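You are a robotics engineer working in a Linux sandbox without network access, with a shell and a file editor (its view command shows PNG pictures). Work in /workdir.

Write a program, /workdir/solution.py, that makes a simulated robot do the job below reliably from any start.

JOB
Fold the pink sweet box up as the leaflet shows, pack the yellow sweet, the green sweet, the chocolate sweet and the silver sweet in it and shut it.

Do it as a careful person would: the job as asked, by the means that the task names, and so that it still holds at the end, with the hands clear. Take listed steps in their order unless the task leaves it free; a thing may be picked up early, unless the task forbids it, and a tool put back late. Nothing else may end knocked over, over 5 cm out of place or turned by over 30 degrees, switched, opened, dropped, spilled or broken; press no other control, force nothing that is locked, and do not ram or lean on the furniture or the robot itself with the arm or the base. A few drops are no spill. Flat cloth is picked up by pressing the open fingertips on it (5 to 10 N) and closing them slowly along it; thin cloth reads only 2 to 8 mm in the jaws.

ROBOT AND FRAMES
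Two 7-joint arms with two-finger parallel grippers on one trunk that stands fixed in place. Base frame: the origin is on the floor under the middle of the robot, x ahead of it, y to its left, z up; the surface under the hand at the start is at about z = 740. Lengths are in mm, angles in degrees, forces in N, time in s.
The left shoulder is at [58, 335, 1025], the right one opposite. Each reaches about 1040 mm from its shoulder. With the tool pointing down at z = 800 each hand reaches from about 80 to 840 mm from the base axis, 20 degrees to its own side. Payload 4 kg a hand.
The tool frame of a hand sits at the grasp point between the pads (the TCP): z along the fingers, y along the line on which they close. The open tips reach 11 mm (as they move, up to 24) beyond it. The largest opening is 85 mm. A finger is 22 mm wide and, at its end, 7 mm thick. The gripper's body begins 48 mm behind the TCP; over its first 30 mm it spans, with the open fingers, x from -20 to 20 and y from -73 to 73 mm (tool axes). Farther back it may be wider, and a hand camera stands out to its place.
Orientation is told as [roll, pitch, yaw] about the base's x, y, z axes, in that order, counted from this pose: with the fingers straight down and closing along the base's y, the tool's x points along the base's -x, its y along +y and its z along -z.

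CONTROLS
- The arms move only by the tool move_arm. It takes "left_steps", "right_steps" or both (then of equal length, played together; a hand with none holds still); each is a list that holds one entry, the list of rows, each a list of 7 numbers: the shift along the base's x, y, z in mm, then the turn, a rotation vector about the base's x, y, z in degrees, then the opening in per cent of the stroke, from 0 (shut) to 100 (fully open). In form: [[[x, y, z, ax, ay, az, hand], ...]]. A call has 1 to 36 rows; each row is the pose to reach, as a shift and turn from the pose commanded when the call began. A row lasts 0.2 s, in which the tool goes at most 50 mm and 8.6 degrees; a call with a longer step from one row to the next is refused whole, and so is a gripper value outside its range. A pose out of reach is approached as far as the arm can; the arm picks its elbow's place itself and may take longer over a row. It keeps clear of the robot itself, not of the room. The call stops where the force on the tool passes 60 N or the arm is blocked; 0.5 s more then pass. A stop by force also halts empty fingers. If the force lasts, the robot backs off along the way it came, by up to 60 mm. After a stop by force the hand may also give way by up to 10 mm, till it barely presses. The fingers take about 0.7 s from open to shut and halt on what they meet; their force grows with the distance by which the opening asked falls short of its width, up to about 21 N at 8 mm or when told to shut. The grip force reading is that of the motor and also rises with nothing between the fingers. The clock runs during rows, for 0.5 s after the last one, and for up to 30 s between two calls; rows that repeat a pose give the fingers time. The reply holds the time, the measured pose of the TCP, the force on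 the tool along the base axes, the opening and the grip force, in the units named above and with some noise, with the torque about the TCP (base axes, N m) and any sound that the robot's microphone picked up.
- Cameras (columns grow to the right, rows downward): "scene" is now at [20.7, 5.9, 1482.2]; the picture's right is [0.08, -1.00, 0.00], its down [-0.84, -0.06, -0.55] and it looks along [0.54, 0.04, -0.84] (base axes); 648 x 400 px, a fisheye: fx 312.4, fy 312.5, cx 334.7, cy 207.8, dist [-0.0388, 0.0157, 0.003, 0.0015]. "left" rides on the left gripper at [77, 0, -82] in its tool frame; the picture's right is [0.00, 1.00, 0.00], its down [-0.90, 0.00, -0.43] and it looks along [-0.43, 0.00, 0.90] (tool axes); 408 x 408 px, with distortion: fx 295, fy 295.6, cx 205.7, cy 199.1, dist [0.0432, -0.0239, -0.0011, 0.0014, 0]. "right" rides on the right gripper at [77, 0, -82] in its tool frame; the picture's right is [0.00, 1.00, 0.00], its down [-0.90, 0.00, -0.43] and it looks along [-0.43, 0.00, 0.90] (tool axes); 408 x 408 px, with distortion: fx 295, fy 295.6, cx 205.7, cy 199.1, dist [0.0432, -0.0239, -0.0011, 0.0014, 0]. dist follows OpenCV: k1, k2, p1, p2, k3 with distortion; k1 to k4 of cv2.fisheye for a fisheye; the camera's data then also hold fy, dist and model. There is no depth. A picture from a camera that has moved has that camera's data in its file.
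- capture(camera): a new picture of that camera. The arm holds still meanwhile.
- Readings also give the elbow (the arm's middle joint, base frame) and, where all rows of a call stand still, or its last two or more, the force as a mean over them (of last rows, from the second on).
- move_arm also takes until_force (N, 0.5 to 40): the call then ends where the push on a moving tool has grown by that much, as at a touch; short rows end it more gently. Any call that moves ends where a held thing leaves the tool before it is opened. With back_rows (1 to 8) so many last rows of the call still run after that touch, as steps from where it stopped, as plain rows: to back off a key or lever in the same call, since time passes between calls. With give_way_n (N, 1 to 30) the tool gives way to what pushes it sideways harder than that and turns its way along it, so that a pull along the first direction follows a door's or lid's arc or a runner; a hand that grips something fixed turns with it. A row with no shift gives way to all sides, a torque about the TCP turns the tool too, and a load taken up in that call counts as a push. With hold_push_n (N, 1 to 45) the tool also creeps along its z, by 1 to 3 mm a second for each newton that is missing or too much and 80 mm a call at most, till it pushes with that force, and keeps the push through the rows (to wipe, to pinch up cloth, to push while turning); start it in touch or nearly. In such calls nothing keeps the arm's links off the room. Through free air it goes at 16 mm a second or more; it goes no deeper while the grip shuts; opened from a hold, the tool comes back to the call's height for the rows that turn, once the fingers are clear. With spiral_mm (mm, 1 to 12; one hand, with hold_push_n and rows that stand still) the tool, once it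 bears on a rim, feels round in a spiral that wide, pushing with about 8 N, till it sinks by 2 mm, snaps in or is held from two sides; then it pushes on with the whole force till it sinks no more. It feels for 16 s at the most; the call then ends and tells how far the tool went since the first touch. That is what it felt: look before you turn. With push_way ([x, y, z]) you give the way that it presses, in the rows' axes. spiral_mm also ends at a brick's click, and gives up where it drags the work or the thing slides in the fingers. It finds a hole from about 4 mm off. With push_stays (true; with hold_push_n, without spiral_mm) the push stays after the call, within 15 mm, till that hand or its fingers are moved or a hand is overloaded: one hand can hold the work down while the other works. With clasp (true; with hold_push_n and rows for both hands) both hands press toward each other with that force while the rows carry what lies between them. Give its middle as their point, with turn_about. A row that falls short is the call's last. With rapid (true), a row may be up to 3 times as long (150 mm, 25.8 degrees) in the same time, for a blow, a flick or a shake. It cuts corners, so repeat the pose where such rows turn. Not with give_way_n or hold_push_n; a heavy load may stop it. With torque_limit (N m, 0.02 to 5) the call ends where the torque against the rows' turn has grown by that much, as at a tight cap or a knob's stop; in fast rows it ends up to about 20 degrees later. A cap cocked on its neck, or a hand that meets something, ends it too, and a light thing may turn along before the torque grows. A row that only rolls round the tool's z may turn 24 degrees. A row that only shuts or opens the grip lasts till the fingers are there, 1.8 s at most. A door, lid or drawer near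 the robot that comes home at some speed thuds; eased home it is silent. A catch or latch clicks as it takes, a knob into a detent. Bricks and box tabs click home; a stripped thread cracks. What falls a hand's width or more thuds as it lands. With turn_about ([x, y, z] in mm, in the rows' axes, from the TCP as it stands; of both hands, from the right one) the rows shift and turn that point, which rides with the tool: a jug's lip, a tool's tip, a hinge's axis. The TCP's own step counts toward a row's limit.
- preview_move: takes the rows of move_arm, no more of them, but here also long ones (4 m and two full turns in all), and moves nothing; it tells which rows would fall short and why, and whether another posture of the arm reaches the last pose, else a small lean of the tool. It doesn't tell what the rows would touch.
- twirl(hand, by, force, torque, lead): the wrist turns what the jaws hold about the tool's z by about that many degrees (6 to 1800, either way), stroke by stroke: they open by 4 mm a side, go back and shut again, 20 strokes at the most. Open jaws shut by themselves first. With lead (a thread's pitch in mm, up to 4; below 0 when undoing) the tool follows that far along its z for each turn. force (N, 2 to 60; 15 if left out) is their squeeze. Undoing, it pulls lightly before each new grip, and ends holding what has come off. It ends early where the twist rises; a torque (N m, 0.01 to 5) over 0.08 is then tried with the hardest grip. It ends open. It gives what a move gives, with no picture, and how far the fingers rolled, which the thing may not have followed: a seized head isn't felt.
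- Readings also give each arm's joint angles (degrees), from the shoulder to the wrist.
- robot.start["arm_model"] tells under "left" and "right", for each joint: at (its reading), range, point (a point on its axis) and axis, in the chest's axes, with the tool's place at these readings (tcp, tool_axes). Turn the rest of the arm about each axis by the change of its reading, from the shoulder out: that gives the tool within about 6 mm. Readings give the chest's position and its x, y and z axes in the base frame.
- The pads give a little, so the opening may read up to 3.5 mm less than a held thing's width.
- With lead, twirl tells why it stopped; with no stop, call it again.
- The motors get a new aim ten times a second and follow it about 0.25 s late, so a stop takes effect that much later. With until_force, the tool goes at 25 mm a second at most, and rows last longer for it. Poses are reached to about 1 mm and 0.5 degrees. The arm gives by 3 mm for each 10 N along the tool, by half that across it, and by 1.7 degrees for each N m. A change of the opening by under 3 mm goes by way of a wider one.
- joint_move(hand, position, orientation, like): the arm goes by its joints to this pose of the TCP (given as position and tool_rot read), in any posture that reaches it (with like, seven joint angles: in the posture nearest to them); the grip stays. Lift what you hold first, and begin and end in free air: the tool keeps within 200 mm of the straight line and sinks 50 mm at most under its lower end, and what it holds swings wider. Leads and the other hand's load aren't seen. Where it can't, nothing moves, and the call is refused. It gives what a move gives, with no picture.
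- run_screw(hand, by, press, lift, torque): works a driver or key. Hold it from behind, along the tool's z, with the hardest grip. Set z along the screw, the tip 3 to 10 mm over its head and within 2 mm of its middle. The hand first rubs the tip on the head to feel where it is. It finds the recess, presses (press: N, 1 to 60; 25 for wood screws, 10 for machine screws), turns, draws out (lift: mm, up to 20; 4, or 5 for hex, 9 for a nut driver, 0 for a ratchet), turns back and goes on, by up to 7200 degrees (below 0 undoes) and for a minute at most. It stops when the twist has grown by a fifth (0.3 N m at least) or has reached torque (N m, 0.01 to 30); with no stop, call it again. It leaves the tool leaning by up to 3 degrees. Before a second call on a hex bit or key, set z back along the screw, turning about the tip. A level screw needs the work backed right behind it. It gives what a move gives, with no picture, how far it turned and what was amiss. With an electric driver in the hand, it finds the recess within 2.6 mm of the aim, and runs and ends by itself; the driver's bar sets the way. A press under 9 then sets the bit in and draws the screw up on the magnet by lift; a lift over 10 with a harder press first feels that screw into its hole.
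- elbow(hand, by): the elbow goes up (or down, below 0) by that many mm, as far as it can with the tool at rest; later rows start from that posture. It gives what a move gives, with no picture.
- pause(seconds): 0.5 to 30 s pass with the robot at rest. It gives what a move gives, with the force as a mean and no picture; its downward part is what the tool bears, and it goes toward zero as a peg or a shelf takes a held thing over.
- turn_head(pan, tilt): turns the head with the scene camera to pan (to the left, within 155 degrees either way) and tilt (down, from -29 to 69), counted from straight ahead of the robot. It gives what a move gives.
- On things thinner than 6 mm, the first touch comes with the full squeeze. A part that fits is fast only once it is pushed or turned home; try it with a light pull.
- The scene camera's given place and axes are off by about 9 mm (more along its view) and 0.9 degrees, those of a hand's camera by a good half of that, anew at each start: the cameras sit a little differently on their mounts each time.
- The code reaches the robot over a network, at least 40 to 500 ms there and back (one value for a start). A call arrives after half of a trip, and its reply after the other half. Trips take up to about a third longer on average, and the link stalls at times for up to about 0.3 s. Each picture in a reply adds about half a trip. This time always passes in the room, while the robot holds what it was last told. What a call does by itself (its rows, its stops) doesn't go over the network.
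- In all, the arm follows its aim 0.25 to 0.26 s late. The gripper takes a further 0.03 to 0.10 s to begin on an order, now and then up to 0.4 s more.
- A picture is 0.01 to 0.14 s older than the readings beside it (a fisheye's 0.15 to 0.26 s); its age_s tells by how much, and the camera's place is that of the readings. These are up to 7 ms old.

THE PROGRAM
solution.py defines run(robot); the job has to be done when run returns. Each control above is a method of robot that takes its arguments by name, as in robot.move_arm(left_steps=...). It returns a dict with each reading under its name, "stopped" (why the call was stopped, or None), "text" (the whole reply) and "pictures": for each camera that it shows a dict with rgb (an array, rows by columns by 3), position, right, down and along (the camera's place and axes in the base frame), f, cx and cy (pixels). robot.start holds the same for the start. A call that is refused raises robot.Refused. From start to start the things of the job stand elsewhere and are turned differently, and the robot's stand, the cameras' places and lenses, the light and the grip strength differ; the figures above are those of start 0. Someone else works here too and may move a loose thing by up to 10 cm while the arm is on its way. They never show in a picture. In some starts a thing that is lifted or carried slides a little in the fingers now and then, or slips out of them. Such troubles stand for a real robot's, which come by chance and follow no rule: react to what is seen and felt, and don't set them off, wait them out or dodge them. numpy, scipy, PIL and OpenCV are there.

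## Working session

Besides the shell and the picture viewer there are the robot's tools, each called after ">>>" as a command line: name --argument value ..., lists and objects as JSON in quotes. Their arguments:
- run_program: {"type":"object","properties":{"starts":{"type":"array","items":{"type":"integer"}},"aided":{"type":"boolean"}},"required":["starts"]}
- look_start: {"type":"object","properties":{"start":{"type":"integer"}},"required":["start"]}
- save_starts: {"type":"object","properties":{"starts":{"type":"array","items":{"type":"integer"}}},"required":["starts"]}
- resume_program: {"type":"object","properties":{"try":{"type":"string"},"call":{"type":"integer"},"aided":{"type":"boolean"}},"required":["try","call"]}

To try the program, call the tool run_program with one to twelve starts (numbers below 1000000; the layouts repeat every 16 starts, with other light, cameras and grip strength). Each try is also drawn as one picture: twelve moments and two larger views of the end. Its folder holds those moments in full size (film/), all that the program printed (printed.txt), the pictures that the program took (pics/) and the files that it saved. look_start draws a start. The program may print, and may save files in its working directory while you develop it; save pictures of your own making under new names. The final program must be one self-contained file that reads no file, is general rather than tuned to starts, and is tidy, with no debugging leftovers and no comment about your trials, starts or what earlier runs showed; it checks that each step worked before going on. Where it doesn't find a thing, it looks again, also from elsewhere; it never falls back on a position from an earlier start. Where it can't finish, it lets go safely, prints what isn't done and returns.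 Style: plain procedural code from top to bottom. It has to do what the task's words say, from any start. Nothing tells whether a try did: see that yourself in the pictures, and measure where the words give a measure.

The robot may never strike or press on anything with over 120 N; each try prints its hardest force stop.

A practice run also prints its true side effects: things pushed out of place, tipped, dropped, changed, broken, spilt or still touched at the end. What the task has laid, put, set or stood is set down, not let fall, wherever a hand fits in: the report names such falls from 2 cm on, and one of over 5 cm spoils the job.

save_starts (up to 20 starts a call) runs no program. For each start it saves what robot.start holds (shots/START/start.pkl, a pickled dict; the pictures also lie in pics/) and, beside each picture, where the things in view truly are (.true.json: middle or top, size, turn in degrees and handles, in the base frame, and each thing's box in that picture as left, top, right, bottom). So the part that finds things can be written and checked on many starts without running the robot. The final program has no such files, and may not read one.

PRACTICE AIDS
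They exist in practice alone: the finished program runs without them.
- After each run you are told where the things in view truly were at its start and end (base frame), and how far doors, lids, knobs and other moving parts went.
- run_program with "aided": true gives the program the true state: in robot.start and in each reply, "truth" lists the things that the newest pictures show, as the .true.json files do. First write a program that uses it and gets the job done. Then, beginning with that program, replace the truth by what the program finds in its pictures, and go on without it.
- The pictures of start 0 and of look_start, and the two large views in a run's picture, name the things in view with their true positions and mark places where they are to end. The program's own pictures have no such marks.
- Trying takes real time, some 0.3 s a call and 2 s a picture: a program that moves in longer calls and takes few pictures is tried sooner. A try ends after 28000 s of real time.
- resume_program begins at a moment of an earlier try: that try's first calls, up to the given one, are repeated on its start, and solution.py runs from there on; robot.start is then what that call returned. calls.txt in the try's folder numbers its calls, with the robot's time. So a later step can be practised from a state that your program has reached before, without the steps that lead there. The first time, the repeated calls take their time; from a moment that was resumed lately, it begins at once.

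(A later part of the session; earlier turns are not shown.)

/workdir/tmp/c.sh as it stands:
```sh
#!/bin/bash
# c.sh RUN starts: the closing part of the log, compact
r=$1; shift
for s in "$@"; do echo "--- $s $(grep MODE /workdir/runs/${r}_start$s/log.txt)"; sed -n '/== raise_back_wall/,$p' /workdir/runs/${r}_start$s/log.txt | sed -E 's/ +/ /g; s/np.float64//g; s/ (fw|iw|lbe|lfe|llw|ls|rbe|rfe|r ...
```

>>> run_program --starts '[1,3,4,5,6,7,9]' --aided true

```text
start 1: the program ran to its end; ended at 540 s after 264 calls; force stops 0; side effects: none; picture: runs/092_start1/film.png
truly, at the start (base frame, mm): pink sweet box middle [585.0, -123.0, 741.0], turned -170.0 degrees; yellow sweet middle [586.0, 249.0, 753.0], turned 132.0 degrees; pink sweet box inside top [586.0, -125.0, 743.0], turned -170.0 degrees; green sweet middle [536.0, 304.0, 753.0], turned 132.0 degrees; chocolate sweet middle [531.0, 199.0, 753.0], turned 132.0 degrees; silver sweet middle [481.0, 254.0, 752.0], turned 132.0 degrees; pink sweet box right side middle [470.0, -143.0, 741.0], turned to 0.0 degrees (shut 90.0, open 0.0); pink sweet box right back ear middle [487.0, -243.0, 741.0], turned to 0.0 degrees (shut 90.0, open 0.0); pink sweet box back wall middle [603.0, -224.0, 741.0], turned to -0.0 degrees (shut 90.0, open 0.0); pink sweet box right front ear middle [453.0, -42.0, 741.0], turned to -0.0 degrees (shut 90.0, open 0.0); pink sweet box front wall middle [568.0, -22.0, 741.0], turned to -0.0 degrees (shut 90.0, open 0.0); pink sweet box right lid wing middle [514.0, -341.0, 741.0], turned to 0.0 degrees (shut 90.0, open 0.0); pink sweet box lid middle [619.0, -319.0, 741.0], turned to 0.0 degrees (shut 90.0, open 0.0); pink sweet box wall top middle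 [563.0, 6.0, 741.0], turned to -0.0 degrees (shut 90.0, open 0.0); pink sweet box left side middle [701.0, -103.0, 741.0], turned to 0.0 degrees (shut 90.0, open 0.0); pink sweet box left back ear middle [718.0, -204.0, 741.0], turned to 0.0 degrees (shut 90.0, open 0.0)
truly, at the end (base frame, mm): yellow sweet middle [586.0, 249.0, 753.0], turned 132.0 degrees; green sweet middle [536.0, 304.0, 753.0], turned 132.0 degrees; chocolate sweet middle [531.0, 199.0, 753.0], turned 132.0 degrees; silver sweet middle [481.0, 254.0, 752.0], turned 132.0 degrees; pink sweet box wall top middle [501.0, -4.0, 792.0], turned to 91.5 degrees (shut 90.0, open 0.0); pink sweet box front wall middle [501.0, -1.0, 767.0], turned to 89.5 degrees (shut 90.0, open 0.0); pink sweet box lid flap middle [501.0, -12.0, 768.0], turned to 85.6 degrees (shut 90.0, open 0.0); pink sweet box inner wall middle [501.0, -8.0, 767.0], turned to 88.2 degrees (shut 90.0, open 0.0); pink sweet box lid middle [501.0, -85.0, 791.0], turned to 93.6 degrees (shut 90.0, open 0.0); pink sweet box right lid wing middle [414.0, -82.0, 771.0], turned to 89.5 degrees (shut 90.0, open 0.0); pink sweet box left lid wing middle [587.0, -82.0, 772.0], turned to 93.5 degrees (shut 90.0, open 0.0); pink sweet box right side middle [409.0, -77.0, 767.0], turned to 89.5 degrees (shut 90.0, open 0.0); pink sweet box left side middle [593.0, -78.0, 767.0], turned to 89.5 degrees (shut 90.0, open 0.0); pink sweet box back wall middle [501.0, -155.0, 767.0], turned to 87.6 degrees (shut 90.0, open 0.0); sweets tray middle [533.0, 252.0, 746.0], turned 132.0 degrees; sweet box leaflet middle [889.0, -88.0, 873.0], turned -75.0 degrees
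truly, parts that move: pink sweet box right side turns from 90 (shut) to 0 (open) degrees: 0 at the start, 0 to 161.3 on the way, 89.5 at the end; pink sweet box right back ear turns from 90 (shut) to 0 (open) degrees: 0 at the start, -78.8 to 155.4 on the way, 89.4 at the end; pink sweet box back wall turns from 90 (shut) to 0 (open) degrees: -0 at the start, -0.2 to 90.5 on the way, 87.6 at the end; pink sweet box right front ear turns from 90 (shut) to 0 (open) degrees: -0 at the start, -78.8 to 150.7 on the way, 89.6 at the end; pink sweet box front wall turns from 90 (shut) to 0 (open) degrees: -0 at the start, -0 to 90.5 on the way, 89.5 at the end; pink sweet box right lid wing turns from 90 (shut) to 0 (open) degrees: 0 at the start, 0 to 172 on the way, 89.5 at the end; pink sweet box lid turns from 90 (shut) to 0 (open) degrees: 0 at the start, -1.7 to 93.6 on the way, 93.6 at the end; pink sweet box wall top turns from 90 (shut) to 0 (open) degrees: -0 at the start, -0 to 135.2 on the way, 91.5 at the end
The box is folded, packed and shut.

start 3: the program ran to its end; ended at 566 s after 292 calls; force stops 0; side effects: none; picture: runs/092_start3/film.png
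truly, at the start (base frame, mm): pink sweet box middle [504.0, -205.0, 741.0], turned 177.0 degrees; yellow sweet middle [373.0, 139.0, 753.0], turned -19.0 degrees; pink sweet box inside top [504.0, -207.0, 743.0], turned 177.0 degrees; green sweet middle [443.0, 115.0, 753.0], turned -19.0 degrees; chocolate sweet middle [397.0, 209.0, 753.0], turned -19.0 degrees; silver sweet middle [467.0, 185.0, 752.0], turned -19.0 degrees; sweets tray middle [420.0, 162.0, 746.0], turned -19.0 degrees; pink sweet box back wall middle [499.0, -307.0, 741.0], turned to -0.0 degrees (shut 90.0, open 0.0); pink sweet box right side middle [387.0, -199.0, 741.0], turned to 0.0 degrees (shut 90.0, open 0.0); pink sweet box front wall middle [510.0, -103.0, 741.0], turned to -0.0 degrees (shut 90.0, open 0.0); pink sweet box left side middle [621.0, -211.0, 741.0], turned to 0.0 degrees (shut 90.0, open 0.0); pink sweet box right back ear middle [382.0, -301.0, 741.0], turned to 0.0 degrees (shut 90.0, open 0.0); pink sweet box wall top middle [511.0, -74.0, 741.0], turned to -0.0 degrees (shut 90.0, open 0.0); pink sweet box left back ear middle [616.0, -313.0, 741.0], turned to 0.0 degrees (shut 90.0, open 0.0); pink sweet box right front ear middle [393.0, -97.0, 741.0], turned to -0.0 degrees (shut 90.0, open 0.0); pink sweet box inner wall middle [512.0, -46.0, 741.0], turned to -0.0 degrees (shut 90.0, open 0.0)
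truly, at the end (base frame, mm): pink sweet box middle [427.0, -155.0, 741.0], turned 177.0 degrees; yellow sweet middle [373.0, 139.0, 753.0], turned -19.0 degrees; green sweet middle [443.0, 115.0, 753.0], turned -19.0 degrees; chocolate sweet middle [397.0, 209.0, 753.0], turned -19.0 degrees; silver sweet middle [467.0, 185.0, 752.0], turned -19.0 degrees; pink sweet box wall top middle [431.0, -82.0, 792.0], turned to 94.5 degrees (shut 90.0, open 0.0); pink sweet box front wall middle [431.0, -78.0, 767.0], turned to 89.5 degrees (shut 90.0, open 0.0); pink sweet box inner wall middle [430.0, -85.0, 767.0], turned to 86.0 degrees (shut 90.0, open 0.0); pink sweet box lid flap middle [430.0, -89.0, 768.0], turned to 84.4 degrees (shut 90.0, open 0.0); pink sweet box lid middle [427.0, -162.0, 791.0], turned to 93.9 degrees (shut 90.0, open 0.0); pink sweet box right lid wing middle [340.0, -155.0, 771.0], turned to 91.8 degrees (shut 90.0, open 0.0); pink sweet box left lid wing middle [513.0, -164.0, 771.0], turned to 92.9 degrees (shut 90.0, open 0.0); pink sweet box right side middle [336.0, -150.0, 767.0], turned to 90.1 degrees (shut 90.0, open 0.0); pink sweet box left side middle [518.0, -160.0, 767.0], turned to 90.3 degrees (shut 90.0, open 0.0); pink sweet box back wall middle [423.0, -233.0, 767.0], turned to 87.6 degrees (shut 90.0, open 0.0); sweets tray middle [420.0, 162.0, 746.0], turned -19.0 degrees
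truly, parts that move: pink sweet box back wall turns from 90 (shut) to 0 (open) degrees: -0 at the start, -0.2 to 90.5 on the way, 87.6 at the end; pink sweet box right side turns from 90 (shut) to 0 (open) degrees: 0 at the start, 0 to 161.4 on the way, 90.1 at the end; pink sweet box front wall turns from 90 (shut) to 0 (open) degrees: -0 at the start, -0 to 90.6 on the way, 89.5 at the end; pink sweet box left side turns from 90 (shut) to 0 (open) degrees: 0 at the start, 0 to 161.6 on the way, 90.3 at the end; pink sweet box right back ear turns from 90 (shut) to 0 (open) degrees: 0 at the start, -78.8 to 152.5 on the way, 89.5 at the end; pink sweet box wall top turns from 90 (shut) to 0 (open) degrees: -0 at the start, -0 to 134.5 on the way, 94.5 at the end; pink sweet box left back ear turns from 90 (shut) to 0 (open) degrees: 0 at the start, -78.9 to 155.3 on the way, 89.5 at the end; pink sweet box right front ear turns from 90 (shut) to 0 (open) degrees: -0 at the start, -78.8 to 147.3 on the way, 89.6 at the end
The box is folded, packed and shut.

start 4: the program ran to its end; ended at 523 s after 272 calls; force stops 0; side effects: none; picture: runs/092_start4/film.png
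truly, at the start (base frame, mm): pink sweet box middle [434.0, -175.0, 741.0], turned -171.0 degrees; yellow sweet middle [447.0, 248.0, 753.0], turned 160.0 degrees; pink sweet box inside top [434.0, -177.0, 743.0], turned -171.0 degrees; green sweet middle [378.0, 273.0, 753.0], turned 160.0 degrees; chocolate sweet middle [422.0, 178.0, 753.0], turned 160.0 degrees; silver sweet middle [352.0, 204.0, 752.0], turned 160.0 degrees; sweets tray middle [400.0, 226.0, 746.0], turned 160.0 degrees; pink sweet box left side middle [550.0, -156.0, 741.0], turned to 0.0 degrees (shut 90.0, open 0.0); sweet box leaflet middle [738.0, -190.0, 873.0], turned -86.0 degrees; pink sweet box left front ear middle [533.0, -55.0, 741.0], turned to -0.0 degrees (shut 90.0, open 0.0); pink sweet box left back ear middle [566.0, -256.0, 741.0], turned to 0.0 degrees (shut 90.0, open 0.0); pink sweet box front wall middle [417.0, -74.0, 741.0], turned to -0.0 degrees (shut 90.0, open 0.0); pink sweet box wall top middle [413.0, -46.0, 741.0], turned to -0.0 degrees (shut 90.0, open 0.0); pink sweet box back wall middle [451.0, -276.0, 741.0], turned to -0.0 degrees (shut 90.0, open 0.0); pink sweet box inner wall middle [408.0, -18.0, 741.0], turned to -0.0 degrees (shut 90.0, open 0.0); pink sweet box right side middle [319.0, -194.0, 741.0], turned to 0.0 degrees (shut 90.0, open 0.0)
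truly, at the end (base frame, mm): pink sweet box middle [424.0, -158.0, 741.0], turned 180.0 degrees; yellow sweet middle [447.0, 248.0, 753.0], turned 160.0 degrees; green sweet middle [378.0, 273.0, 753.0], turned 160.0 degrees; chocolate sweet middle [422.0, 178.0, 753.0], turned 160.0 degrees; silver sweet middle [352.0, 204.0, 752.0], turned 160.0 degrees; pink sweet box wall top middle [424.0, -85.0, 792.0], turned to 92.3 degrees (shut 90.0, open 0.0); pink sweet box front wall middle [424.0, -82.0, 767.0], turned to 89.5 degrees (shut 90.0, open 0.0); pink sweet box inner wall middle [424.0, -89.0, 767.0], turned to 87.5 degrees (shut 90.0, open 0.0); pink sweet box lid flap middle [424.0, -93.0, 765.0], turned to 84.0 degrees (shut 90.0, open 0.0); pink sweet box lid middle [424.0, -166.0, 789.0], turned to 95.0 degrees (shut 90.0, open 0.0); pink sweet box left lid wing middle [510.0, -164.0, 770.0], turned to 93.1 degrees (shut 90.0, open 0.0); pink sweet box left side middle [515.0, -159.0, 767.0], turned to 89.7 degrees (shut 90.0, open 0.0); pink sweet box right lid wing middle [337.0, -163.0, 770.0], turned to 89.8 degrees (shut 90.0, open 0.0); pink sweet box right side middle [332.0, -158.0, 767.0], turned to 89.7 degrees (shut 90.0, open 0.0); pink sweet box back wall middle [423.0, -236.0, 767.0], turned to 87.7 degrees (shut 90.0, open 0.0); sweets tray middle [400.0, 226.0, 746.0], turned 160.0 degrees
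truly, parts that move: pink sweet box left side turns from 90 (shut) to 0 (open) degrees: 0 at the start, 0 to 161.6 on the way, 89.7 at the end; pink sweet box left front ear turns from 90 (shut) to 0 (open) degrees: -0 at the start, -78.8 to 97.5 on the way, 89.6 at the end; pink sweet box left back ear turns from 90 (shut) to 0 (open) degrees: 0 at the start, -78.9 to 153.4 on the way, 89.5 at the end; pink sweet box front wall turns from 90 (shut) to 0 (open) degrees: -0 at the start, -0 to 90.5 on the way, 89.5 at the end; pink sweet box wall top turns from 90 (shut) to 0 (open) degrees: -0 at the start, -0 to 135.2 on the way, 92.3 at the end; pink sweet box back wall turns from 90 (shut) to 0 (open) degrees: -0 at the start, -0.2 to 90.5 on the way, 87.7 at the end; pink sweet box inner wall turns from 90 (shut) to 0 (open) degrees: -0 at the start, -0 to 109.1 on the way, 87.5 at the end; pink sweet box right side turns from 90 (shut) to 0 (open) degrees: 0 at the start, 0 to 161.5 on the way, 89.7 at the end
The box is folded, packed and shut.

start 5: the program ran to its end; ended at 518 s after 255 calls; force stops 0; side effects: none; picture: runs/092_start5/film.png
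truly, at the start (base frame, mm): pink sweet box middle [442.0, -205.0, 741.0], turned 158.0 degrees; yellow sweet middle [398.0, 160.0, 753.0], turned 84.0 degrees; pink sweet box inside top [442.0, -207.0, 743.0], turned 158.0 degrees; green sweet middle [406.0, 233.0, 753.0], turned 84.0 degrees; chocolate sweet middle [324.0, 168.0, 753.0], turned 84.0 degrees; silver sweet middle [332.0, 241.0, 752.0], turned 84.0 degrees; pink sweet box front wall middle [481.0, -111.0, 741.0], turned to -0.0 degrees (shut 90.0, open 0.0); pink sweet box wall top middle [492.0, -84.0, 741.0], turned to -0.0 degrees (shut 90.0, open 0.0); pink sweet box inner wall middle [503.0, -58.0, 741.0], turned to -0.0 degrees (shut 90.0, open 0.0); pink sweet box right front ear middle [373.0, -66.0, 741.0], turned to -0.0 degrees (shut 90.0, open 0.0); pink sweet box right side middle [334.0, -161.0, 741.0], turned to 0.0 degrees (shut 90.0, open 0.0); pink sweet box left front ear middle [590.0, -155.0, 741.0], turned to -0.0 degrees (shut 90.0, open 0.0); sweets tray middle [365.0, 200.0, 746.0], turned 84.0 degrees; pink sweet box left side middle [551.0, -250.0, 741.0], turned to 0.0 degrees (shut 90.0, open 0.0); pink sweet box back wall middle [403.0, -300.0, 741.0], turned to -0.0 degrees (shut 90.0, open 0.0); pink sweet box right back ear middle [295.0, -255.0, 741.0], turned to 0.0 degrees (shut 90.0, open 0.0)
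truly, at the end (base frame, mm): pink sweet box middle [415.0, -160.0, 741.0], turned 179.0 degrees; yellow sweet middle [398.0, 160.0, 753.0], turned 84.0 degrees; green sweet middle [406.0, 233.0, 753.0], turned 84.0 degrees; chocolate sweet middle [324.0, 168.0, 753.0], turned 84.0 degrees; silver sweet middle [332.0, 241.0, 752.0], turned 84.0 degrees; pink sweet box wall top middle [416.0, -87.0, 792.0], turned to 93.7 degrees (shut 90.0, open 0.0); pink sweet box front wall middle [416.0, -83.0, 767.0], turned to 89.5 degrees (shut 90.0, open 0.0); pink sweet box inner wall middle [416.0, -90.0, 767.0], turned to 85.9 degrees (shut 90.0, open 0.0); pink sweet box lid flap middle [416.0, -95.0, 768.0], turned to 85.6 degrees (shut 90.0, open 0.0); pink sweet box lid middle [415.0, -167.0, 791.0], turned to 93.8 degrees (shut 90.0, open 0.0); pink sweet box left lid wing middle [501.0, -166.0, 771.0], turned to 92.8 degrees (shut 90.0, open 0.0); pink sweet box right lid wing middle [328.0, -164.0, 771.0], turned to 89.6 degrees (shut 90.0, open 0.0); pink sweet box left side middle [507.0, -161.0, 767.0], turned to 89.7 degrees (shut 90.0, open 0.0); pink sweet box right side middle [323.0, -159.0, 767.0], turned to 89.7 degrees (shut 90.0, open 0.0); pink sweet box back wall middle [414.0, -238.0, 767.0], turned to 87.6 degrees (shut 90.0, open 0.0); sweets tray middle [365.0, 200.0, 746.0], turned 84.0 degrees
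truly, parts that move: pink sweet box front wall turns from 90 (shut) to 0 (open) degrees: -0 at the start, -0 to 90.5 on the way, 89.5 at the end; pink sweet box wall top turns from 90 (shut) to 0 (open) degrees: -0 at the start, -0 to 133.8 on the way, 93.7 at the end; pink sweet box inner wall turns from 90 (shut) to 0 (open) degrees: -0 at the start, -0 to 108.5 on the way, 85.9 at the end; pink sweet box right front ear turns from 90 (shut) to 0 (open) degrees: -0 at the start, -78.8 to 146.8 on the way, 89.6 at the end; pink sweet box right side turns from 90 (shut) to 0 (open) degrees: 0 at the start, 0 to 161.4 on the way, 89.7 at the end; pink sweet box left front ear turns from 90 (shut) to 0 (open) degrees: -0 at the start, -78.8 to 150.9 on the way, 89.6 at the end; pink sweet box left side turns from 90 (shut) to 0 (open) degrees: 0 at the start, 0 to 161.5 on the way, 89.7 at the end; pink sweet box back wall turns from 90 (shut) to 0 (open) degrees: -0 at the start, -0.2 to 90.5 on the way, 87.6 at the end
The box is folded, packed and shut.

start 6: the program ran to its end; ended at 560 s after 296 calls; force stops 0; side effects: none; picture: runs/092_start6/film.png
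truly, at the start (base frame, mm): pink sweet box middle [507.0, -193.0, 741.0], turned -179.0 degrees; yellow sweet middle [381.0, 327.0, 753.0], turned -46.0 degrees; pink sweet box inside top [507.0, -194.0, 743.0], turned -179.0 degrees; green sweet middle [433.0, 274.0, 753.0], turned -46.0 degrees; chocolate sweet middle [434.0, 379.0, 753.0], turned -46.0 degrees; silver sweet middle [486.0, 326.0, 752.0], turned -46.0 degrees; pink sweet box wall top middle [505.0, -61.0, 741.0], turned to -0.0 degrees (shut 90.0, open 0.0); pink sweet box inner wall middle [505.0, -33.0, 741.0], turned to -0.0 degrees (shut 90.0, open 0.0); pink sweet box front wall middle [506.0, -90.0, 741.0], turned to -0.0 degrees (shut 90.0, open 0.0); pink sweet box right front ear middle [389.0, -91.0, 741.0], turned to -0.0 degrees (shut 90.0, open 0.0); pink sweet box right side middle [390.0, -194.0, 741.0], turned to 0.0 degrees (shut 90.0, open 0.0); pink sweet box left front ear middle [623.0, -89.0, 741.0], turned to -0.0 degrees (shut 90.0, open 0.0); pink sweet box left side middle [624.0, -191.0, 741.0], turned to 0.0 degrees (shut 90.0, open 0.0); sweets tray middle [433.0, 326.0, 746.0], turned -46.0 degrees; pink sweet box back wall middle [508.0, -295.0, 741.0], turned to -0.0 degrees (shut 90.0, open 0.0); pink sweet box right back ear middle [391.0, -296.0, 741.0], turned to 0.0 degrees (shut 90.0, open 0.0)
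truly, at the end (base frame, mm): pink sweet box middle [475.0, -56.0, 741.0], turned 162.0 degrees; yellow sweet middle [381.0, 327.0, 753.0], turned -46.0 degrees; green sweet middle [433.0, 274.0, 753.0], turned -46.0 degrees; chocolate sweet middle [434.0, 379.0, 753.0], turned -46.0 degrees; silver sweet middle [486.0, 326.0, 752.0], turned -46.0 degrees; pink sweet box wall top middle [497.0, 14.0, 792.0], turned to 91.9 degrees (shut 90.0, open 0.0); pink sweet box front wall middle [498.0, 17.0, 767.0], turned to 89.5 degrees (shut 90.0, open 0.0); pink sweet box inner wall middle [496.0, 11.0, 767.0], turned to 88.6 degrees (shut 90.0, open 0.0); pink sweet box lid flap middle [495.0, 7.0, 765.0], turned to 83.3 degrees (shut 90.0, open 0.0); pink sweet box lid middle [473.0, -63.0, 789.0], turned to 94.9 degrees (shut 90.0, open 0.0); pink sweet box left lid wing middle [555.0, -87.0, 770.0], turned to 92.3 degrees (shut 90.0, open 0.0); pink sweet box left side middle [562.0, -84.0, 767.0], turned to 89.7 degrees (shut 90.0, open 0.0); pink sweet box right lid wing middle [390.0, -34.0, 770.0], turned to 89.5 degrees (shut 90.0, open 0.0); pink sweet box right side middle [387.0, -28.0, 767.0], turned to 89.7 degrees (shut 90.0, open 0.0); pink sweet box back wall middle [451.0, -130.0, 767.0], turned to 87.7 degrees (shut 90.0, open 0.0); sweets tray middle [433.0, 326.0, 746.0], turned -46.0 degrees
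truly, parts that move: pink sweet box wall top turns from 90 (shut) to 0 (open) degrees: -0 at the start, -0 to 135.7 on the way, 91.9 at the end; pink sweet box inner wall turns from 90 (shut) to 0 (open) degrees: -0 at the start, -0 to 109 on the way, 88.6 at the end; pink sweet box front wall turns from 90 (shut) to 0 (open) degrees: -0 at the start, -0 to 91.5 on the way, 89.5 at the end; pink sweet box right front ear turns from 90 (shut) to 0 (open) degrees: -0 at the start, -78.6 to 148.7 on the way, 89.6 at the end; pink sweet box right side turns from 90 (shut) to 0 (open) degrees: 0 at the start, 0 to 161.2 on the way, 89.7 at the end; pink sweet box left front ear turns from 90 (shut) to 0 (open) degrees: -0 at the start, -78.9 to 101.6 on the way, 89.6 at the end; pink sweet box left side turns from 90 (shut) to 0 (open) degrees: 0 at the start, 0 to 161.5 on the way, 89.7 at the end; pink sweet box back wall turns from 90 (shut) to 0 (open) degrees: -0 at the start, -0.2 to 90.5 on the way, 87.7 at the end
The box is folded, packed and shut.

start 7: the program ran to its end; ended at 541 s after 269 calls; force stops 0; side effects: none; picture: runs/092_start7/film.png
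truly, at the start (base frame, mm): pink sweet box middle [405.0, -164.0, 741.0], turned -171.0 degrees; yellow sweet middle [500.0, 163.0, 753.0], turned 57.0 degrees; pink sweet box inside top [405.0, -166.0, 743.0], turned -171.0 degrees; green sweet middle [540.0, 225.0, 753.0], turned 57.0 degrees; chocolate sweet middle [438.0, 204.0, 753.0], turned 57.0 degrees; silver sweet middle [478.0, 266.0, 752.0], turned 57.0 degrees; pink sweet box front wall middle [390.0, -63.0, 741.0], turned to -0.0 degrees (shut 90.0, open 0.0); pink sweet box left front ear middle [505.0, -45.0, 741.0], turned to -0.0 degrees (shut 90.0, open 0.0); pink sweet box left side middle [521.0, -147.0, 741.0], turned to 0.0 degrees (shut 90.0, open 0.0); sweets tray middle [489.0, 214.0, 746.0], turned 57.0 degrees; pink sweet box wall top middle [385.0, -35.0, 741.0], turned to -0.0 degrees (shut 90.0, open 0.0); pink sweet box inner wall middle [381.0, -7.0, 741.0], turned to -0.0 degrees (shut 90.0, open 0.0); sweet box leaflet middle [676.0, -214.0, 873.0], turned -85.0 degrees; pink sweet box back wall middle [421.0, -265.0, 741.0], turned to -0.0 degrees (shut 90.0, open 0.0); pink sweet box left back ear middle [536.0, -247.0, 741.0], turned to 0.0 degrees (shut 90.0, open 0.0); pink sweet box right front ear middle [274.0, -81.0, 741.0], turned to -0.0 degrees (shut 90.0, open 0.0)
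truly, at the end (base frame, mm): yellow sweet middle [500.0, 163.0, 753.0], turned 57.0 degrees; green sweet middle [540.0, 225.0, 753.0], turned 57.0 degrees; chocolate sweet middle [438.0, 204.0, 753.0], turned 57.0 degrees; silver sweet middle [478.0, 266.0, 752.0], turned 57.0 degrees; pink sweet box wall top middle [363.0, -95.0, 792.0], turned to 92.1 degrees (shut 90.0, open 0.0); pink sweet box front wall middle [363.0, -92.0, 767.0], turned to 89.5 degrees (shut 90.0, open 0.0); pink sweet box inner wall middle [363.0, -99.0, 767.0], turned to 87.6 degrees (shut 90.0, open 0.0); pink sweet box lid flap middle [363.0, -103.0, 765.0], turned to 84.2 degrees (shut 90.0, open 0.0); pink sweet box lid middle [361.0, -176.0, 789.0], turned to 94.9 degrees (shut 90.0, open 0.0); pink sweet box left lid wing middle [447.0, -176.0, 770.0], turned to 93.3 degrees (shut 90.0, open 0.0); pink sweet box right lid wing middle [274.0, -171.0, 770.0], turned to 89.5 degrees (shut 90.0, open 0.0); pink sweet box left side middle [453.0, -171.0, 767.0], turned to 89.7 degrees (shut 90.0, open 0.0); pink sweet box right side middle [270.0, -166.0, 767.0], turned to 89.7 degrees (shut 90.0, open 0.0); pink sweet box back wall middle [359.0, -246.0, 767.0], turned to 87.7 degrees (shut 90.0, open 0.0); sweets tray middle [489.0, 214.0, 746.0], turned 57.0 degrees; sweet box leaflet middle [676.0, -214.0, 873.0], turned -85.0 degrees
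truly, parts that move: pink sweet box front wall turns from 90 (shut) to 0 (open) degrees: -0 at the start, -0 to 90.5 on the way, 89.5 at the end; pink sweet box left front ear turns from 90 (shut) to 0 (open) degrees: -0 at the start, -78.9 to 146.7 on the way, 89.6 at the end; pink sweet box left side turns from 90 (shut) to 0 (open) degrees: 0 at the start, 0 to 161.5 on the way, 89.7 at the end; pink sweet box wall top turns from 90 (shut) to 0 (open) degrees: -0 at the start, -0 to 133 on the way, 92.1 at the end; pink sweet box inner wall turns from 90 (shut) to 0 (open) degrees: -0 at the start, -0 to 108.6 on the way, 87.6 at the end; pink sweet box back wall turns from 90 (shut) to 0 (open) degrees: -0 at the start, -0.2 to 90.5 on the way, 87.7 at the end; pink sweet box left back ear turns from 90 (shut) to 0 (open) degrees: 0 at the start, -78.8 to 153.4 on the way, 89.4 at the end; pink sweet box right front ear turns from 90 (shut) to 0 (open) degrees: -0 at the start, -78.9 to 147.7 on the way, 89.6 at the end
The box is folded, packed and shut.

start 9: the program ran to its end; ended at 544 s after 254 calls; force stops 0; side effects: none; picture: runs/092_start9/film.png
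truly, at the start (base frame, mm): pink sweet box middle [350.0, -192.0, 741.0], turned -174.0 degrees; yellow sweet middle [457.0, 71.0, 753.0], turned 27.0 degrees; pink sweet box inside top [350.0, -194.0, 743.0], turned -174.0 degrees; green sweet middle [523.0, 105.0, 753.0], turned 27.0 degrees; chocolate sweet middle [423.0, 137.0, 753.0], turned 27.0 degrees; silver sweet middle [489.0, 171.0, 752.0], turned 27.0 degrees; pink sweet box left back ear middle [477.0, -282.0, 741.0], turned to 0.0 degrees (shut 90.0, open 0.0); pink sweet box left side middle [466.0, -180.0, 741.0], turned to 0.0 degrees (shut 90.0, open 0.0); sweet box leaflet middle [740.0, -198.0, 873.0], turned -83.0 degrees; pink sweet box left lid wing middle [477.0, -383.0, 741.0], turned to 0.0 degrees (shut 90.0, open 0.0); sweets tray middle [473.0, 121.0, 746.0], turned 27.0 degrees; pink sweet box back wall middle [361.0, -294.0, 741.0], turned to -0.0 degrees (shut 90.0, open 0.0); pink sweet box lid middle [371.0, -391.0, 741.0], turned to 0.0 degrees (shut 90.0, open 0.0); pink sweet box left front ear middle [456.0, -78.0, 741.0], turned to -0.0 degrees (shut 90.0, open 0.0); pink sweet box lid flap middle [380.0, -483.0, 741.0], turned to 0.0 degrees (shut 90.0, open 0.0); pink sweet box front wall middle [339.0, -91.0, 741.0], turned to -0.0 degrees (shut 90.0, open 0.0)
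truly, at the end (base frame, mm): yellow sweet middle [457.0, 71.0, 753.0], turned 27.0 degrees; green sweet middle [523.0, 105.0, 753.0], turned 27.0 degrees; chocolate sweet middle [423.0, 137.0, 753.0], turned 27.0 degrees; silver sweet middle [489.0, 171.0, 752.0], turned 27.0 degrees; pink sweet box wall top middle [368.0, -129.0, 792.0], turned to 93.8 degrees (shut 90.0, open 0.0); pink sweet box front wall middle [368.0, -125.0, 767.0], turned to 89.5 degrees (shut 90.0, open 0.0); pink sweet box inner wall middle [368.0, -132.0, 767.0], turned to 85.9 degrees (shut 90.0, open 0.0); pink sweet box lid flap middle [368.0, -137.0, 765.0], turned to 84.2 degrees (shut 90.0, open 0.0); pink sweet box lid middle [365.0, -209.0, 789.0], turned to 94.9 degrees (shut 90.0, open 0.0); pink sweet box left lid wing middle [450.0, -210.0, 770.0], turned to 93.5 degrees (shut 90.0, open 0.0); pink sweet box left side middle [456.0, -206.0, 767.0], turned to 89.7 degrees (shut 90.0, open 0.0); pink sweet box right side middle [273.0, -198.0, 767.0], turned to 89.7 degrees (shut 90.0, open 0.0); pink sweet box back wall middle [362.0, -280.0, 767.0], turned to 87.7 degrees (shut 90.0, open 0.0); sweets tray middle [473.0, 121.0, 746.0], turned 27.0 degrees; sweet box leaflet middle [740.0, -198.0, 873.0], turned -83.0 degrees; folded yellow baby t-shirt middle [520.0, -855.0, 770.0], turned -89.0 degrees
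truly, parts that move: pink sweet box left back ear turns from 90 (shut) to 0 (open) degrees: 0 at the start, -78.9 to 155.8 on the way, 89.5 at the end; pink sweet box left side turns from 90 (shut) to 0 (open) degrees: 0 at the start, 0 to 161.6 on the way, 89.7 at the end; pink sweet box left lid wing turns from 90 (shut) to 0 (open) degrees: 0 at the start, 0 to 172 on the way, 93.5 at the end; pink sweet box back wall turns from 90 (shut) to 0 (open) degrees: -0 at the start, -0.2 to 90.5 on the way, 87.7 at the end; pink sweet box lid turns from 90 (shut) to 0 (open) degrees: 0 at the start, -0.3 to 94.9 on the way, 94.9 at the end; pink sweet box left front ear turns from 90 (shut) to 0 (open) degrees: -0 at the start, -78.8 to 96.2 on the way, 89.6 at the end; pink sweet box lid flap turns from 90 (shut) to 0 (open) degrees: 0 at the start, 0 to 104.7 on the way, 84.2 at the end; pink sweet box front wall turns from 90 (shut) to 0 (open) degrees: -0 at the start, -0 to 90.5 on the way, 89.5 at the end
The box is folded, packed and shut.
```

```bash
cd /workdir; W=150 tmp/c.sh 092 1 5 7 9 4 3 6 | awk '/^---/{print} /\| r tip.*w0\.[0-9] bw/{n=9} n>0{print; n--} /lid \(|FAILED|END/{print}' | uniq
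```

```text
--- 1   48 MODE normal
 457 lid (18, 12) l=-2 lf=52 [0.2 3.2 -0.1]
 510 . 251 l tip [-0.7 42. 97.6] F [-0.1 4.5 2.3] w40.9 | r tip [-1.9 -88.2 30.6] F [0.2 -4.5 -0.2] w0.1 bw=89 l=65 lf=100 
 512 . 252 l tip [-0.8 45. 79.5] F [-0.2 3.5 2.6] w41.6 bw=89 l=73 lf=102 
 514 . 253 l tip [-0.4 47.8 68.5] F [-0.7 3.9 3.2] w41.6 bw=89 l=79 lf=97 
 514 ! call 254 move_arm ['stopped in row 5 (left hand): the held thing left the tool; the commanded pose is now the measured one']
 518 . 255 l tip [-0.2 63.1 63.9] F [0.2 -1.2 4.6] w40.2 bw=87 l=85 lf=92 
 520 . 256 l tip [1.6 67.3 46.8] F [0.4 2.2 4.9] w43.4 bw=88 l=93 lf=86 
 523 . 257 r tip [-2.4 -147.8 162.1] F [-0.4 0.4 -0.5] w0.1 l=94 lf=86 
 526 . 258 l tip [0.6 68. 64.1] F [-0.8 0.2 -0.5] w39.6 l=94 lf=86 
 527 . 259 l tip [0.2 127.2 164.4] F [-0.2 0.3 0.4] w39.6 bw=88 l=94 lf=86 
 530 lid (88, 94) bw=88 l=94 lf=86 [0.8 1.5 0.3]
 530 END bw=88 l=94 lf=86 [0.8 1.5 0.3]
--- 5   40 MODE normal
 434 lid (18, 12) l=-2 lf=52 [0.5 1. 0.2]
 488 . 242 l tip [0.2 41.5 97.8] F [-0. 3.4 2.2] w40.4 | r tip [1. -91.1 30.8] F [-0.2 -2.6 0.7] w0.0 bw=89 l=65 lf=95 
 489 . 243 l tip [-0.1 39. 97.4] F [0.6 3.5 1.2] w40.4 bw=89 l=65 lf=100 
 492 . 244 l tip [0.2 43. 80.4] F [1. 5.3 2.6] w40.7 bw=89 l=73 lf=99 
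 493 . 245 l tip [-0. 45.2 69.8] F [1.1 4.6 2.5] w40.7 bw=89 l=79 lf=96 
 496 . 246 l tip [-0. 61.2 63.7] F [0.3 -2.1 3.2] w40.0 bw=87 l=85 lf=92 
 499 . 247 l tip [2.6 66.1 47.3] F [-0.4 3.5 6.3] w42.2 bw=88 l=93 lf=86 
 502 . 248 r tip [0.9 -148.6 161.9] F [-0.1 0.7 -0.3] w0.0 l=94 lf=86 
 504 . 249 l tip [0.7 68.1 62.4] F [-0. 0.3 -0.5] w39.9 l=94 lf=86 
 506 . 250 l tip [-1.1 128.4 162.9] F [0.8 -0.5 0.4] w39.9 bw=88 l=94 lf=86 
 509 lid (88, 94) bw=88 l=94 lf=86 [0.8 1.4 0.8]
 509 END bw=88 l=94 lf=86 [0.8 1.4 0.8]
--- 7   41 MODE normal
 440 lid (24, -4) lf=54 [0.2 0.9 0.3]
 492 . 249 l tip [-0.9 42.3 98.6] F [0.2 5.3 1.7] w40.9 | r tip [-0. -88.7 29.6] F [-0.4 -5.2 0.2] w0.2 bw=89 l=67 lf=97 
 493 . 250 l tip [-0.9 41.7 97.6] F [-0.8 4.6 1.2] w40.9 bw=89 l=67 lf=99 
 496 . 251 l tip [-0.4 44. 78.4] F [-0.2 4. 1.3] w40.9 bw=90 l=75 lf=103 
 498 . 252 l tip [-1. 46.1 68.8] F [0.4 3.4 1.6] w41.2 bw=90 l=79 lf=101 
 500 . 253 l tip [0.9 62.5 62.5] F [-1.2 -1.3 4.1] w40.8 bw=87 l=85 lf=92 
 503 . 254 l tip [1.6 65.9 45.1] F [1. 2. 6.2] w45.4 bw=88 l=94 lf=85 
 506 . 255 r tip [-0.2 -148.6 160.3] F [-0.4 0.1 0.2] w0.2 l=94 lf=85 
 509 . 256 l tip [-0.4 68.5 62.5] F [0.2 1.4 -0.5] w39.9 l=94 lf=85 
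 510 . 257 l tip [1.4 129.3 163.6] F [0.4 0.1 -0.1] w39.9 bw=88 l=94 lf=85 
 513 lid (88, 90) bw=88 l=94 lf=85 [0.5 2. 0.5]
 532 lid (88, 90) bw=88 l=95 lf=84 [1.1 1.7 0.8]
 532 END bw=88 l=95 lf=84 [1.1 1.7 0.8]
--- 9   46 MODE normal
 457 lid (24, 4) lf=53 [-0.4 1.9 -0. ]
 513 . 241 l tip [-0.2 42.7 97.6] F [0.1 3.8 1.4] w40.5 | r tip [-0.9 -89.5 28.3] F [0.8 -3.6 0. ] w0.1 bw=90 l=66 lf=96 
 514 . 242 l tip [-0.3 41. 97.5] F [0.5 4. 1.6] w40.5 bw=89 l=66 lf=100 
 516 . 243 l tip [0.3 42.9 79.2] F [-1.2 4. 1.5] w40.5 bw=90 l=74 lf=105 
 518 . 244 l tip [0.1 45. 69.6] F [0.6 3.3 2.9] w41.1 bw=90 l=78 lf=103 
 521 . 245 l tip [-0.4 62.6 63.4] F [-1.2 -1.1 4.5] w40.1 bw=87 l=85 lf=92 
 524 . 246 l tip [1. 65.1 44.8] F [-0.6 1.3 4.8] w41.6 bw=88 l=95 lf=84 
 527 . 247 r tip [-0.7 -148.7 159. ] F [-0.8 -0.3 0.4] w0.1 l=95 lf=84 
 530 . 248 l tip [-0.4 68. 62.6] F [0.8 -0.1 -0.1] w40.1 l=95 lf=84 
 531 . 249 l tip [1.9 125.2 160.8] F [0.1 -0.4 -0.3] w40.1 bw=88 l=95 lf=84 
 534 lid (88, 94) bw=88 l=95 lf=84 [0.3 2.5 0.7]
 534 END bw=88 l=95 lf=84 [0.3 2.5 0.7]
--- 4   45 MODE wide2
 413 lid (18, 12) l=-2 lf=53 [-0.3 1.1 0.4]
 463 . 243 l tip [-0.2 42.7 97.3] F [0.6 4. 2.2] w40.2 | r tip [-1.4 -90.8 29.5] F [-0.3 -3.7 0. ] w0.0 bw=90 l=67 lf=91 
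 465 . 244 l tip [-0.2 43.8 97. ] F [-0.1 2.6 1.3] w40.2 bw=90 l=67 lf=89 
 466 . 245 l tip [-0.2 45. 96.8] F [0.2 2.4 0. ] w40.2 bw=90 l=67 lf=87 
 468 . 246 l tip [-0.9 47.9 81.7] F [1. 4.9 6. ] w40.2 bw=90 l=73 lf=87 
 470 . 247 l tip [-0.8 47.7 79.6] F [-2. 3.7 17.8] w42.0 bw=88 l=75 lf=85 
 472 . 248 l tip [0.2 53. 78.5] F [-3.6 -5.4 23.5] w43.0 bw=90 l=72 lf=86 
 472 ! call 249 move_arm ['stopped in row 8 (left hand): the held thing left the tool; the commanded pose is now the measured one']
 476 . 250 l tip [-0.2 46.6 96.9] F [0.4 2.8 0.9] w40.3 bw=88 l=67 lf=87 
 478 . 251 l tip [-0.4 41.4 97.7] F [0.8 4.1 0.6] w40.8 bw=88 l=67 lf=97 
 498 lid (88, 90) bw=88 l=95 lf=84 [1.2 1.3 -0.1]
 516 lid (88, 94) bw=88 l=95 lf=84 [0.9 1.6 0.2]
 516 END bw=88 l=95 lf=84 [0.9 1.6 0.2]
--- 3   44 MODE wide
 417 lid (18, 12) lf=52 [1.6 1. 0.4]
 469 . 244 l tip [-1.2 42.4 97.3] F [0.5 3.6 2.1] w40.2 | r tip [-3.5 -90.9 30.8] F [-0.6 -2.3 -0.1] w0.0 bw=89 l=66 lf=93 
 470 . 245 l tip [-1.2 48.3 97.7] F [-0.7 1.2 1.3] w40.2 bw=90 l=66 lf=82 
 472 . 246 l tip [-0.9 51.6 98.3] F [-2.9 0.8 0.7] w40.0 bw=90 l=67 lf=74 
 474 . 247 l tip [-0.5 56.5 78.5] F [1.1 0.5 0.6] w40.8 bw=90 l=75 lf=70 
 475 . 248 l tip [-0.3 57.8 67.9] F [0.8 0.6 0.9] w40.8 bw=90 l=80 lf=66 
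 477 . 249 l tip [0.2 64.3 60.9] F [0.1 -0.1 0.6] w40.0 bw=90 l=83 lf=53 
 480 . 250 l tip [0.2 64.4 57.8] F [-5.5 6.6 26.7] w43.0 bw=90 l=85 lf=50 
 483 . 251 r tip [-5.1 -148.1 160.8] F [-0.6 -0. -0.1] w0.0 l=84 lf=50 
 483 ! call 252 move_arm ['stopped in row 9 (left hand): the held thing left the tool; the commanded pose is now the measured one']
 490 lid (54, 36) l=48 lf=44 [1.6 1.5 0.3]
 537 . 278 l tip [-0.3 42.2 97. ] F [0.2 2.1 0.9] w40.3 | r tip [-3.9 -90.3 29.4] F [0.2 -3.4 0. ] w0.0 bw=85 l=70 lf=95 
 538 . 279 l tip [-0.6 40.8 97.3] F [1.2 3.3 2.2] w40.3 bw=84 l=69 lf=97 
 539 . 280 l tip [-0.7 39.7 96.8] F [-0.6 3.3 1.1] w40.3 bw=84 l=69 lf=100 
 542 . 281 l tip [-0.8 42.7 81. ] F [-0.5 4.2 2.7] w41.3 bw=86 l=76 lf=100 
 543 . 282 l tip [0.3 45.4 69.3] F [-0.1 4.6 2.3] w41.3 bw=86 l=82 lf=96 
 546 . 283 l tip [0.3 62.2 63.9] F [-0.1 -1.8 4.4] w40.3 bw=87 l=85 lf=92 
 548 . 284 l tip [2.4 66.4 46.4] F [0.2 2.6 6.7] w42.8 bw=88 l=94 lf=85 
 550 . 285 r tip [-2.7 -148.7 158.2] F [-0.1 0.3 -0.8] w0.0 bw=88 l=94 lf=84 
 553 . 286 l tip [0.1 68.9 64.1] F [0.3 0.8 0.2] w40.4 bw=88 l=94 lf=84 
 558 lid (88, 94) bw=88 l=94 lf=84 [1.3 1.6 1.2]
 558 END bw=88 l=94 lf=84 [1.3 1.6 1.2]
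--- 6   36 MODE again
 415 lid (30, -4) l=8 lf=52 [0.5 0.9 0. ]
 452 FAILED ['persist', 'shut_lid', 'f'] injected
 462 lid (54, 20) l=33 lf=52 [1.8 0.5 -0.6]
 480 . 258 l tip [1.3 73.3 99.6] F [-0.5 -0.6 0.3] w0.0 | r tip [-0.1 -359.4 199.3] F [0.6 -0.2 0.3] w0.0 bw=48 l=33 
 480 locate 260 ('left',) moved 1.0 err [1.5 -0.3 -0.5] mis [0.15, 0.05]
 483 . 261 l tip [-0.2 72.4 65.1] F [0.7 0.8 0.2] w0.0 bw=48 l=33 
 484 . 262 l tip [1.2 72.1 56.4] F [-0.8 -0.1 0.5] w0.0 bw=48 l=33 STOP
 486 . 263 l tip [1.2 75.1 53.9] F [-0.6 3.1 15. ] w0.0 bw=48 l=33 
 486 press True l tip [1.2 75.1 53.9] F [-0.6 3.1 15. ]
 486 locate 266 ('left', 'right') moved 0.5 err [1.7 0.1 -0.5] mis [0.14, 0.06, 0.25]
 491 . 267 r tip [-28.6 -145.1 138.2] F [-0.3 0.1 0.3] w0.0 bw=48 l=33 lf=52 
 499 . 268 r tip [-40.5 6.4 104.6] F [-0.3 -0.4 0.8] w0.0 bw=90 l=59 lf=52 
 517 . 277 l tip [-0.3 42.1 96.9] F [-0.5 3.4 1.8] w40.7 | r tip [0.9 -88.8 29.7] F [0.6 -3.3 -0.1] w0.0 bw=90 l=66 lf=98 
 519 . 278 l tip [0. 45.2 79.8] F [-0.5 3.8 1. ] w40.7 bw=90 l=73 lf=99 
 521 . 279 l tip [-0.3 47. 69.5] F [0.6 4.6 2.7] w41.1 bw=90 l=78 lf=97 
 524 . 280 l tip [0.6 63.7 62.1] F [-0. -1.3 4. ] w40.8 bw=87 l=85 lf=92 
 526 . 281 l tip [0.9 66.8 44.8] F [0.8 2.2 5.8] w44.7 bw=88 l=94 lf=85 
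 529 . 282 r tip [-0.5 -148. 160.3] F [0.1 -0.2 -0.6] w0.0 bw=88 l=94 lf=84 
 532 . 283 l tip [-0.4 67.4 63. ] F [-0. 0.4 0.9] w39.6 bw=88 l=94 lf=84 
 533 . 284 l tip [-2. 128.4 162.1] F [0. -0.7 -0.4] w39.6 bw=88 l=94 lf=84 
 536 lid (88, 90) bw=88 l=94 lf=84 [1.5 1.5 0.7]
 553 lid (88, 90) bw=88 l=95 lf=83 [1.8 1.9 0.9]
 553 END bw=88 l=95 lf=83 [1.8 1.9 0.9]
```

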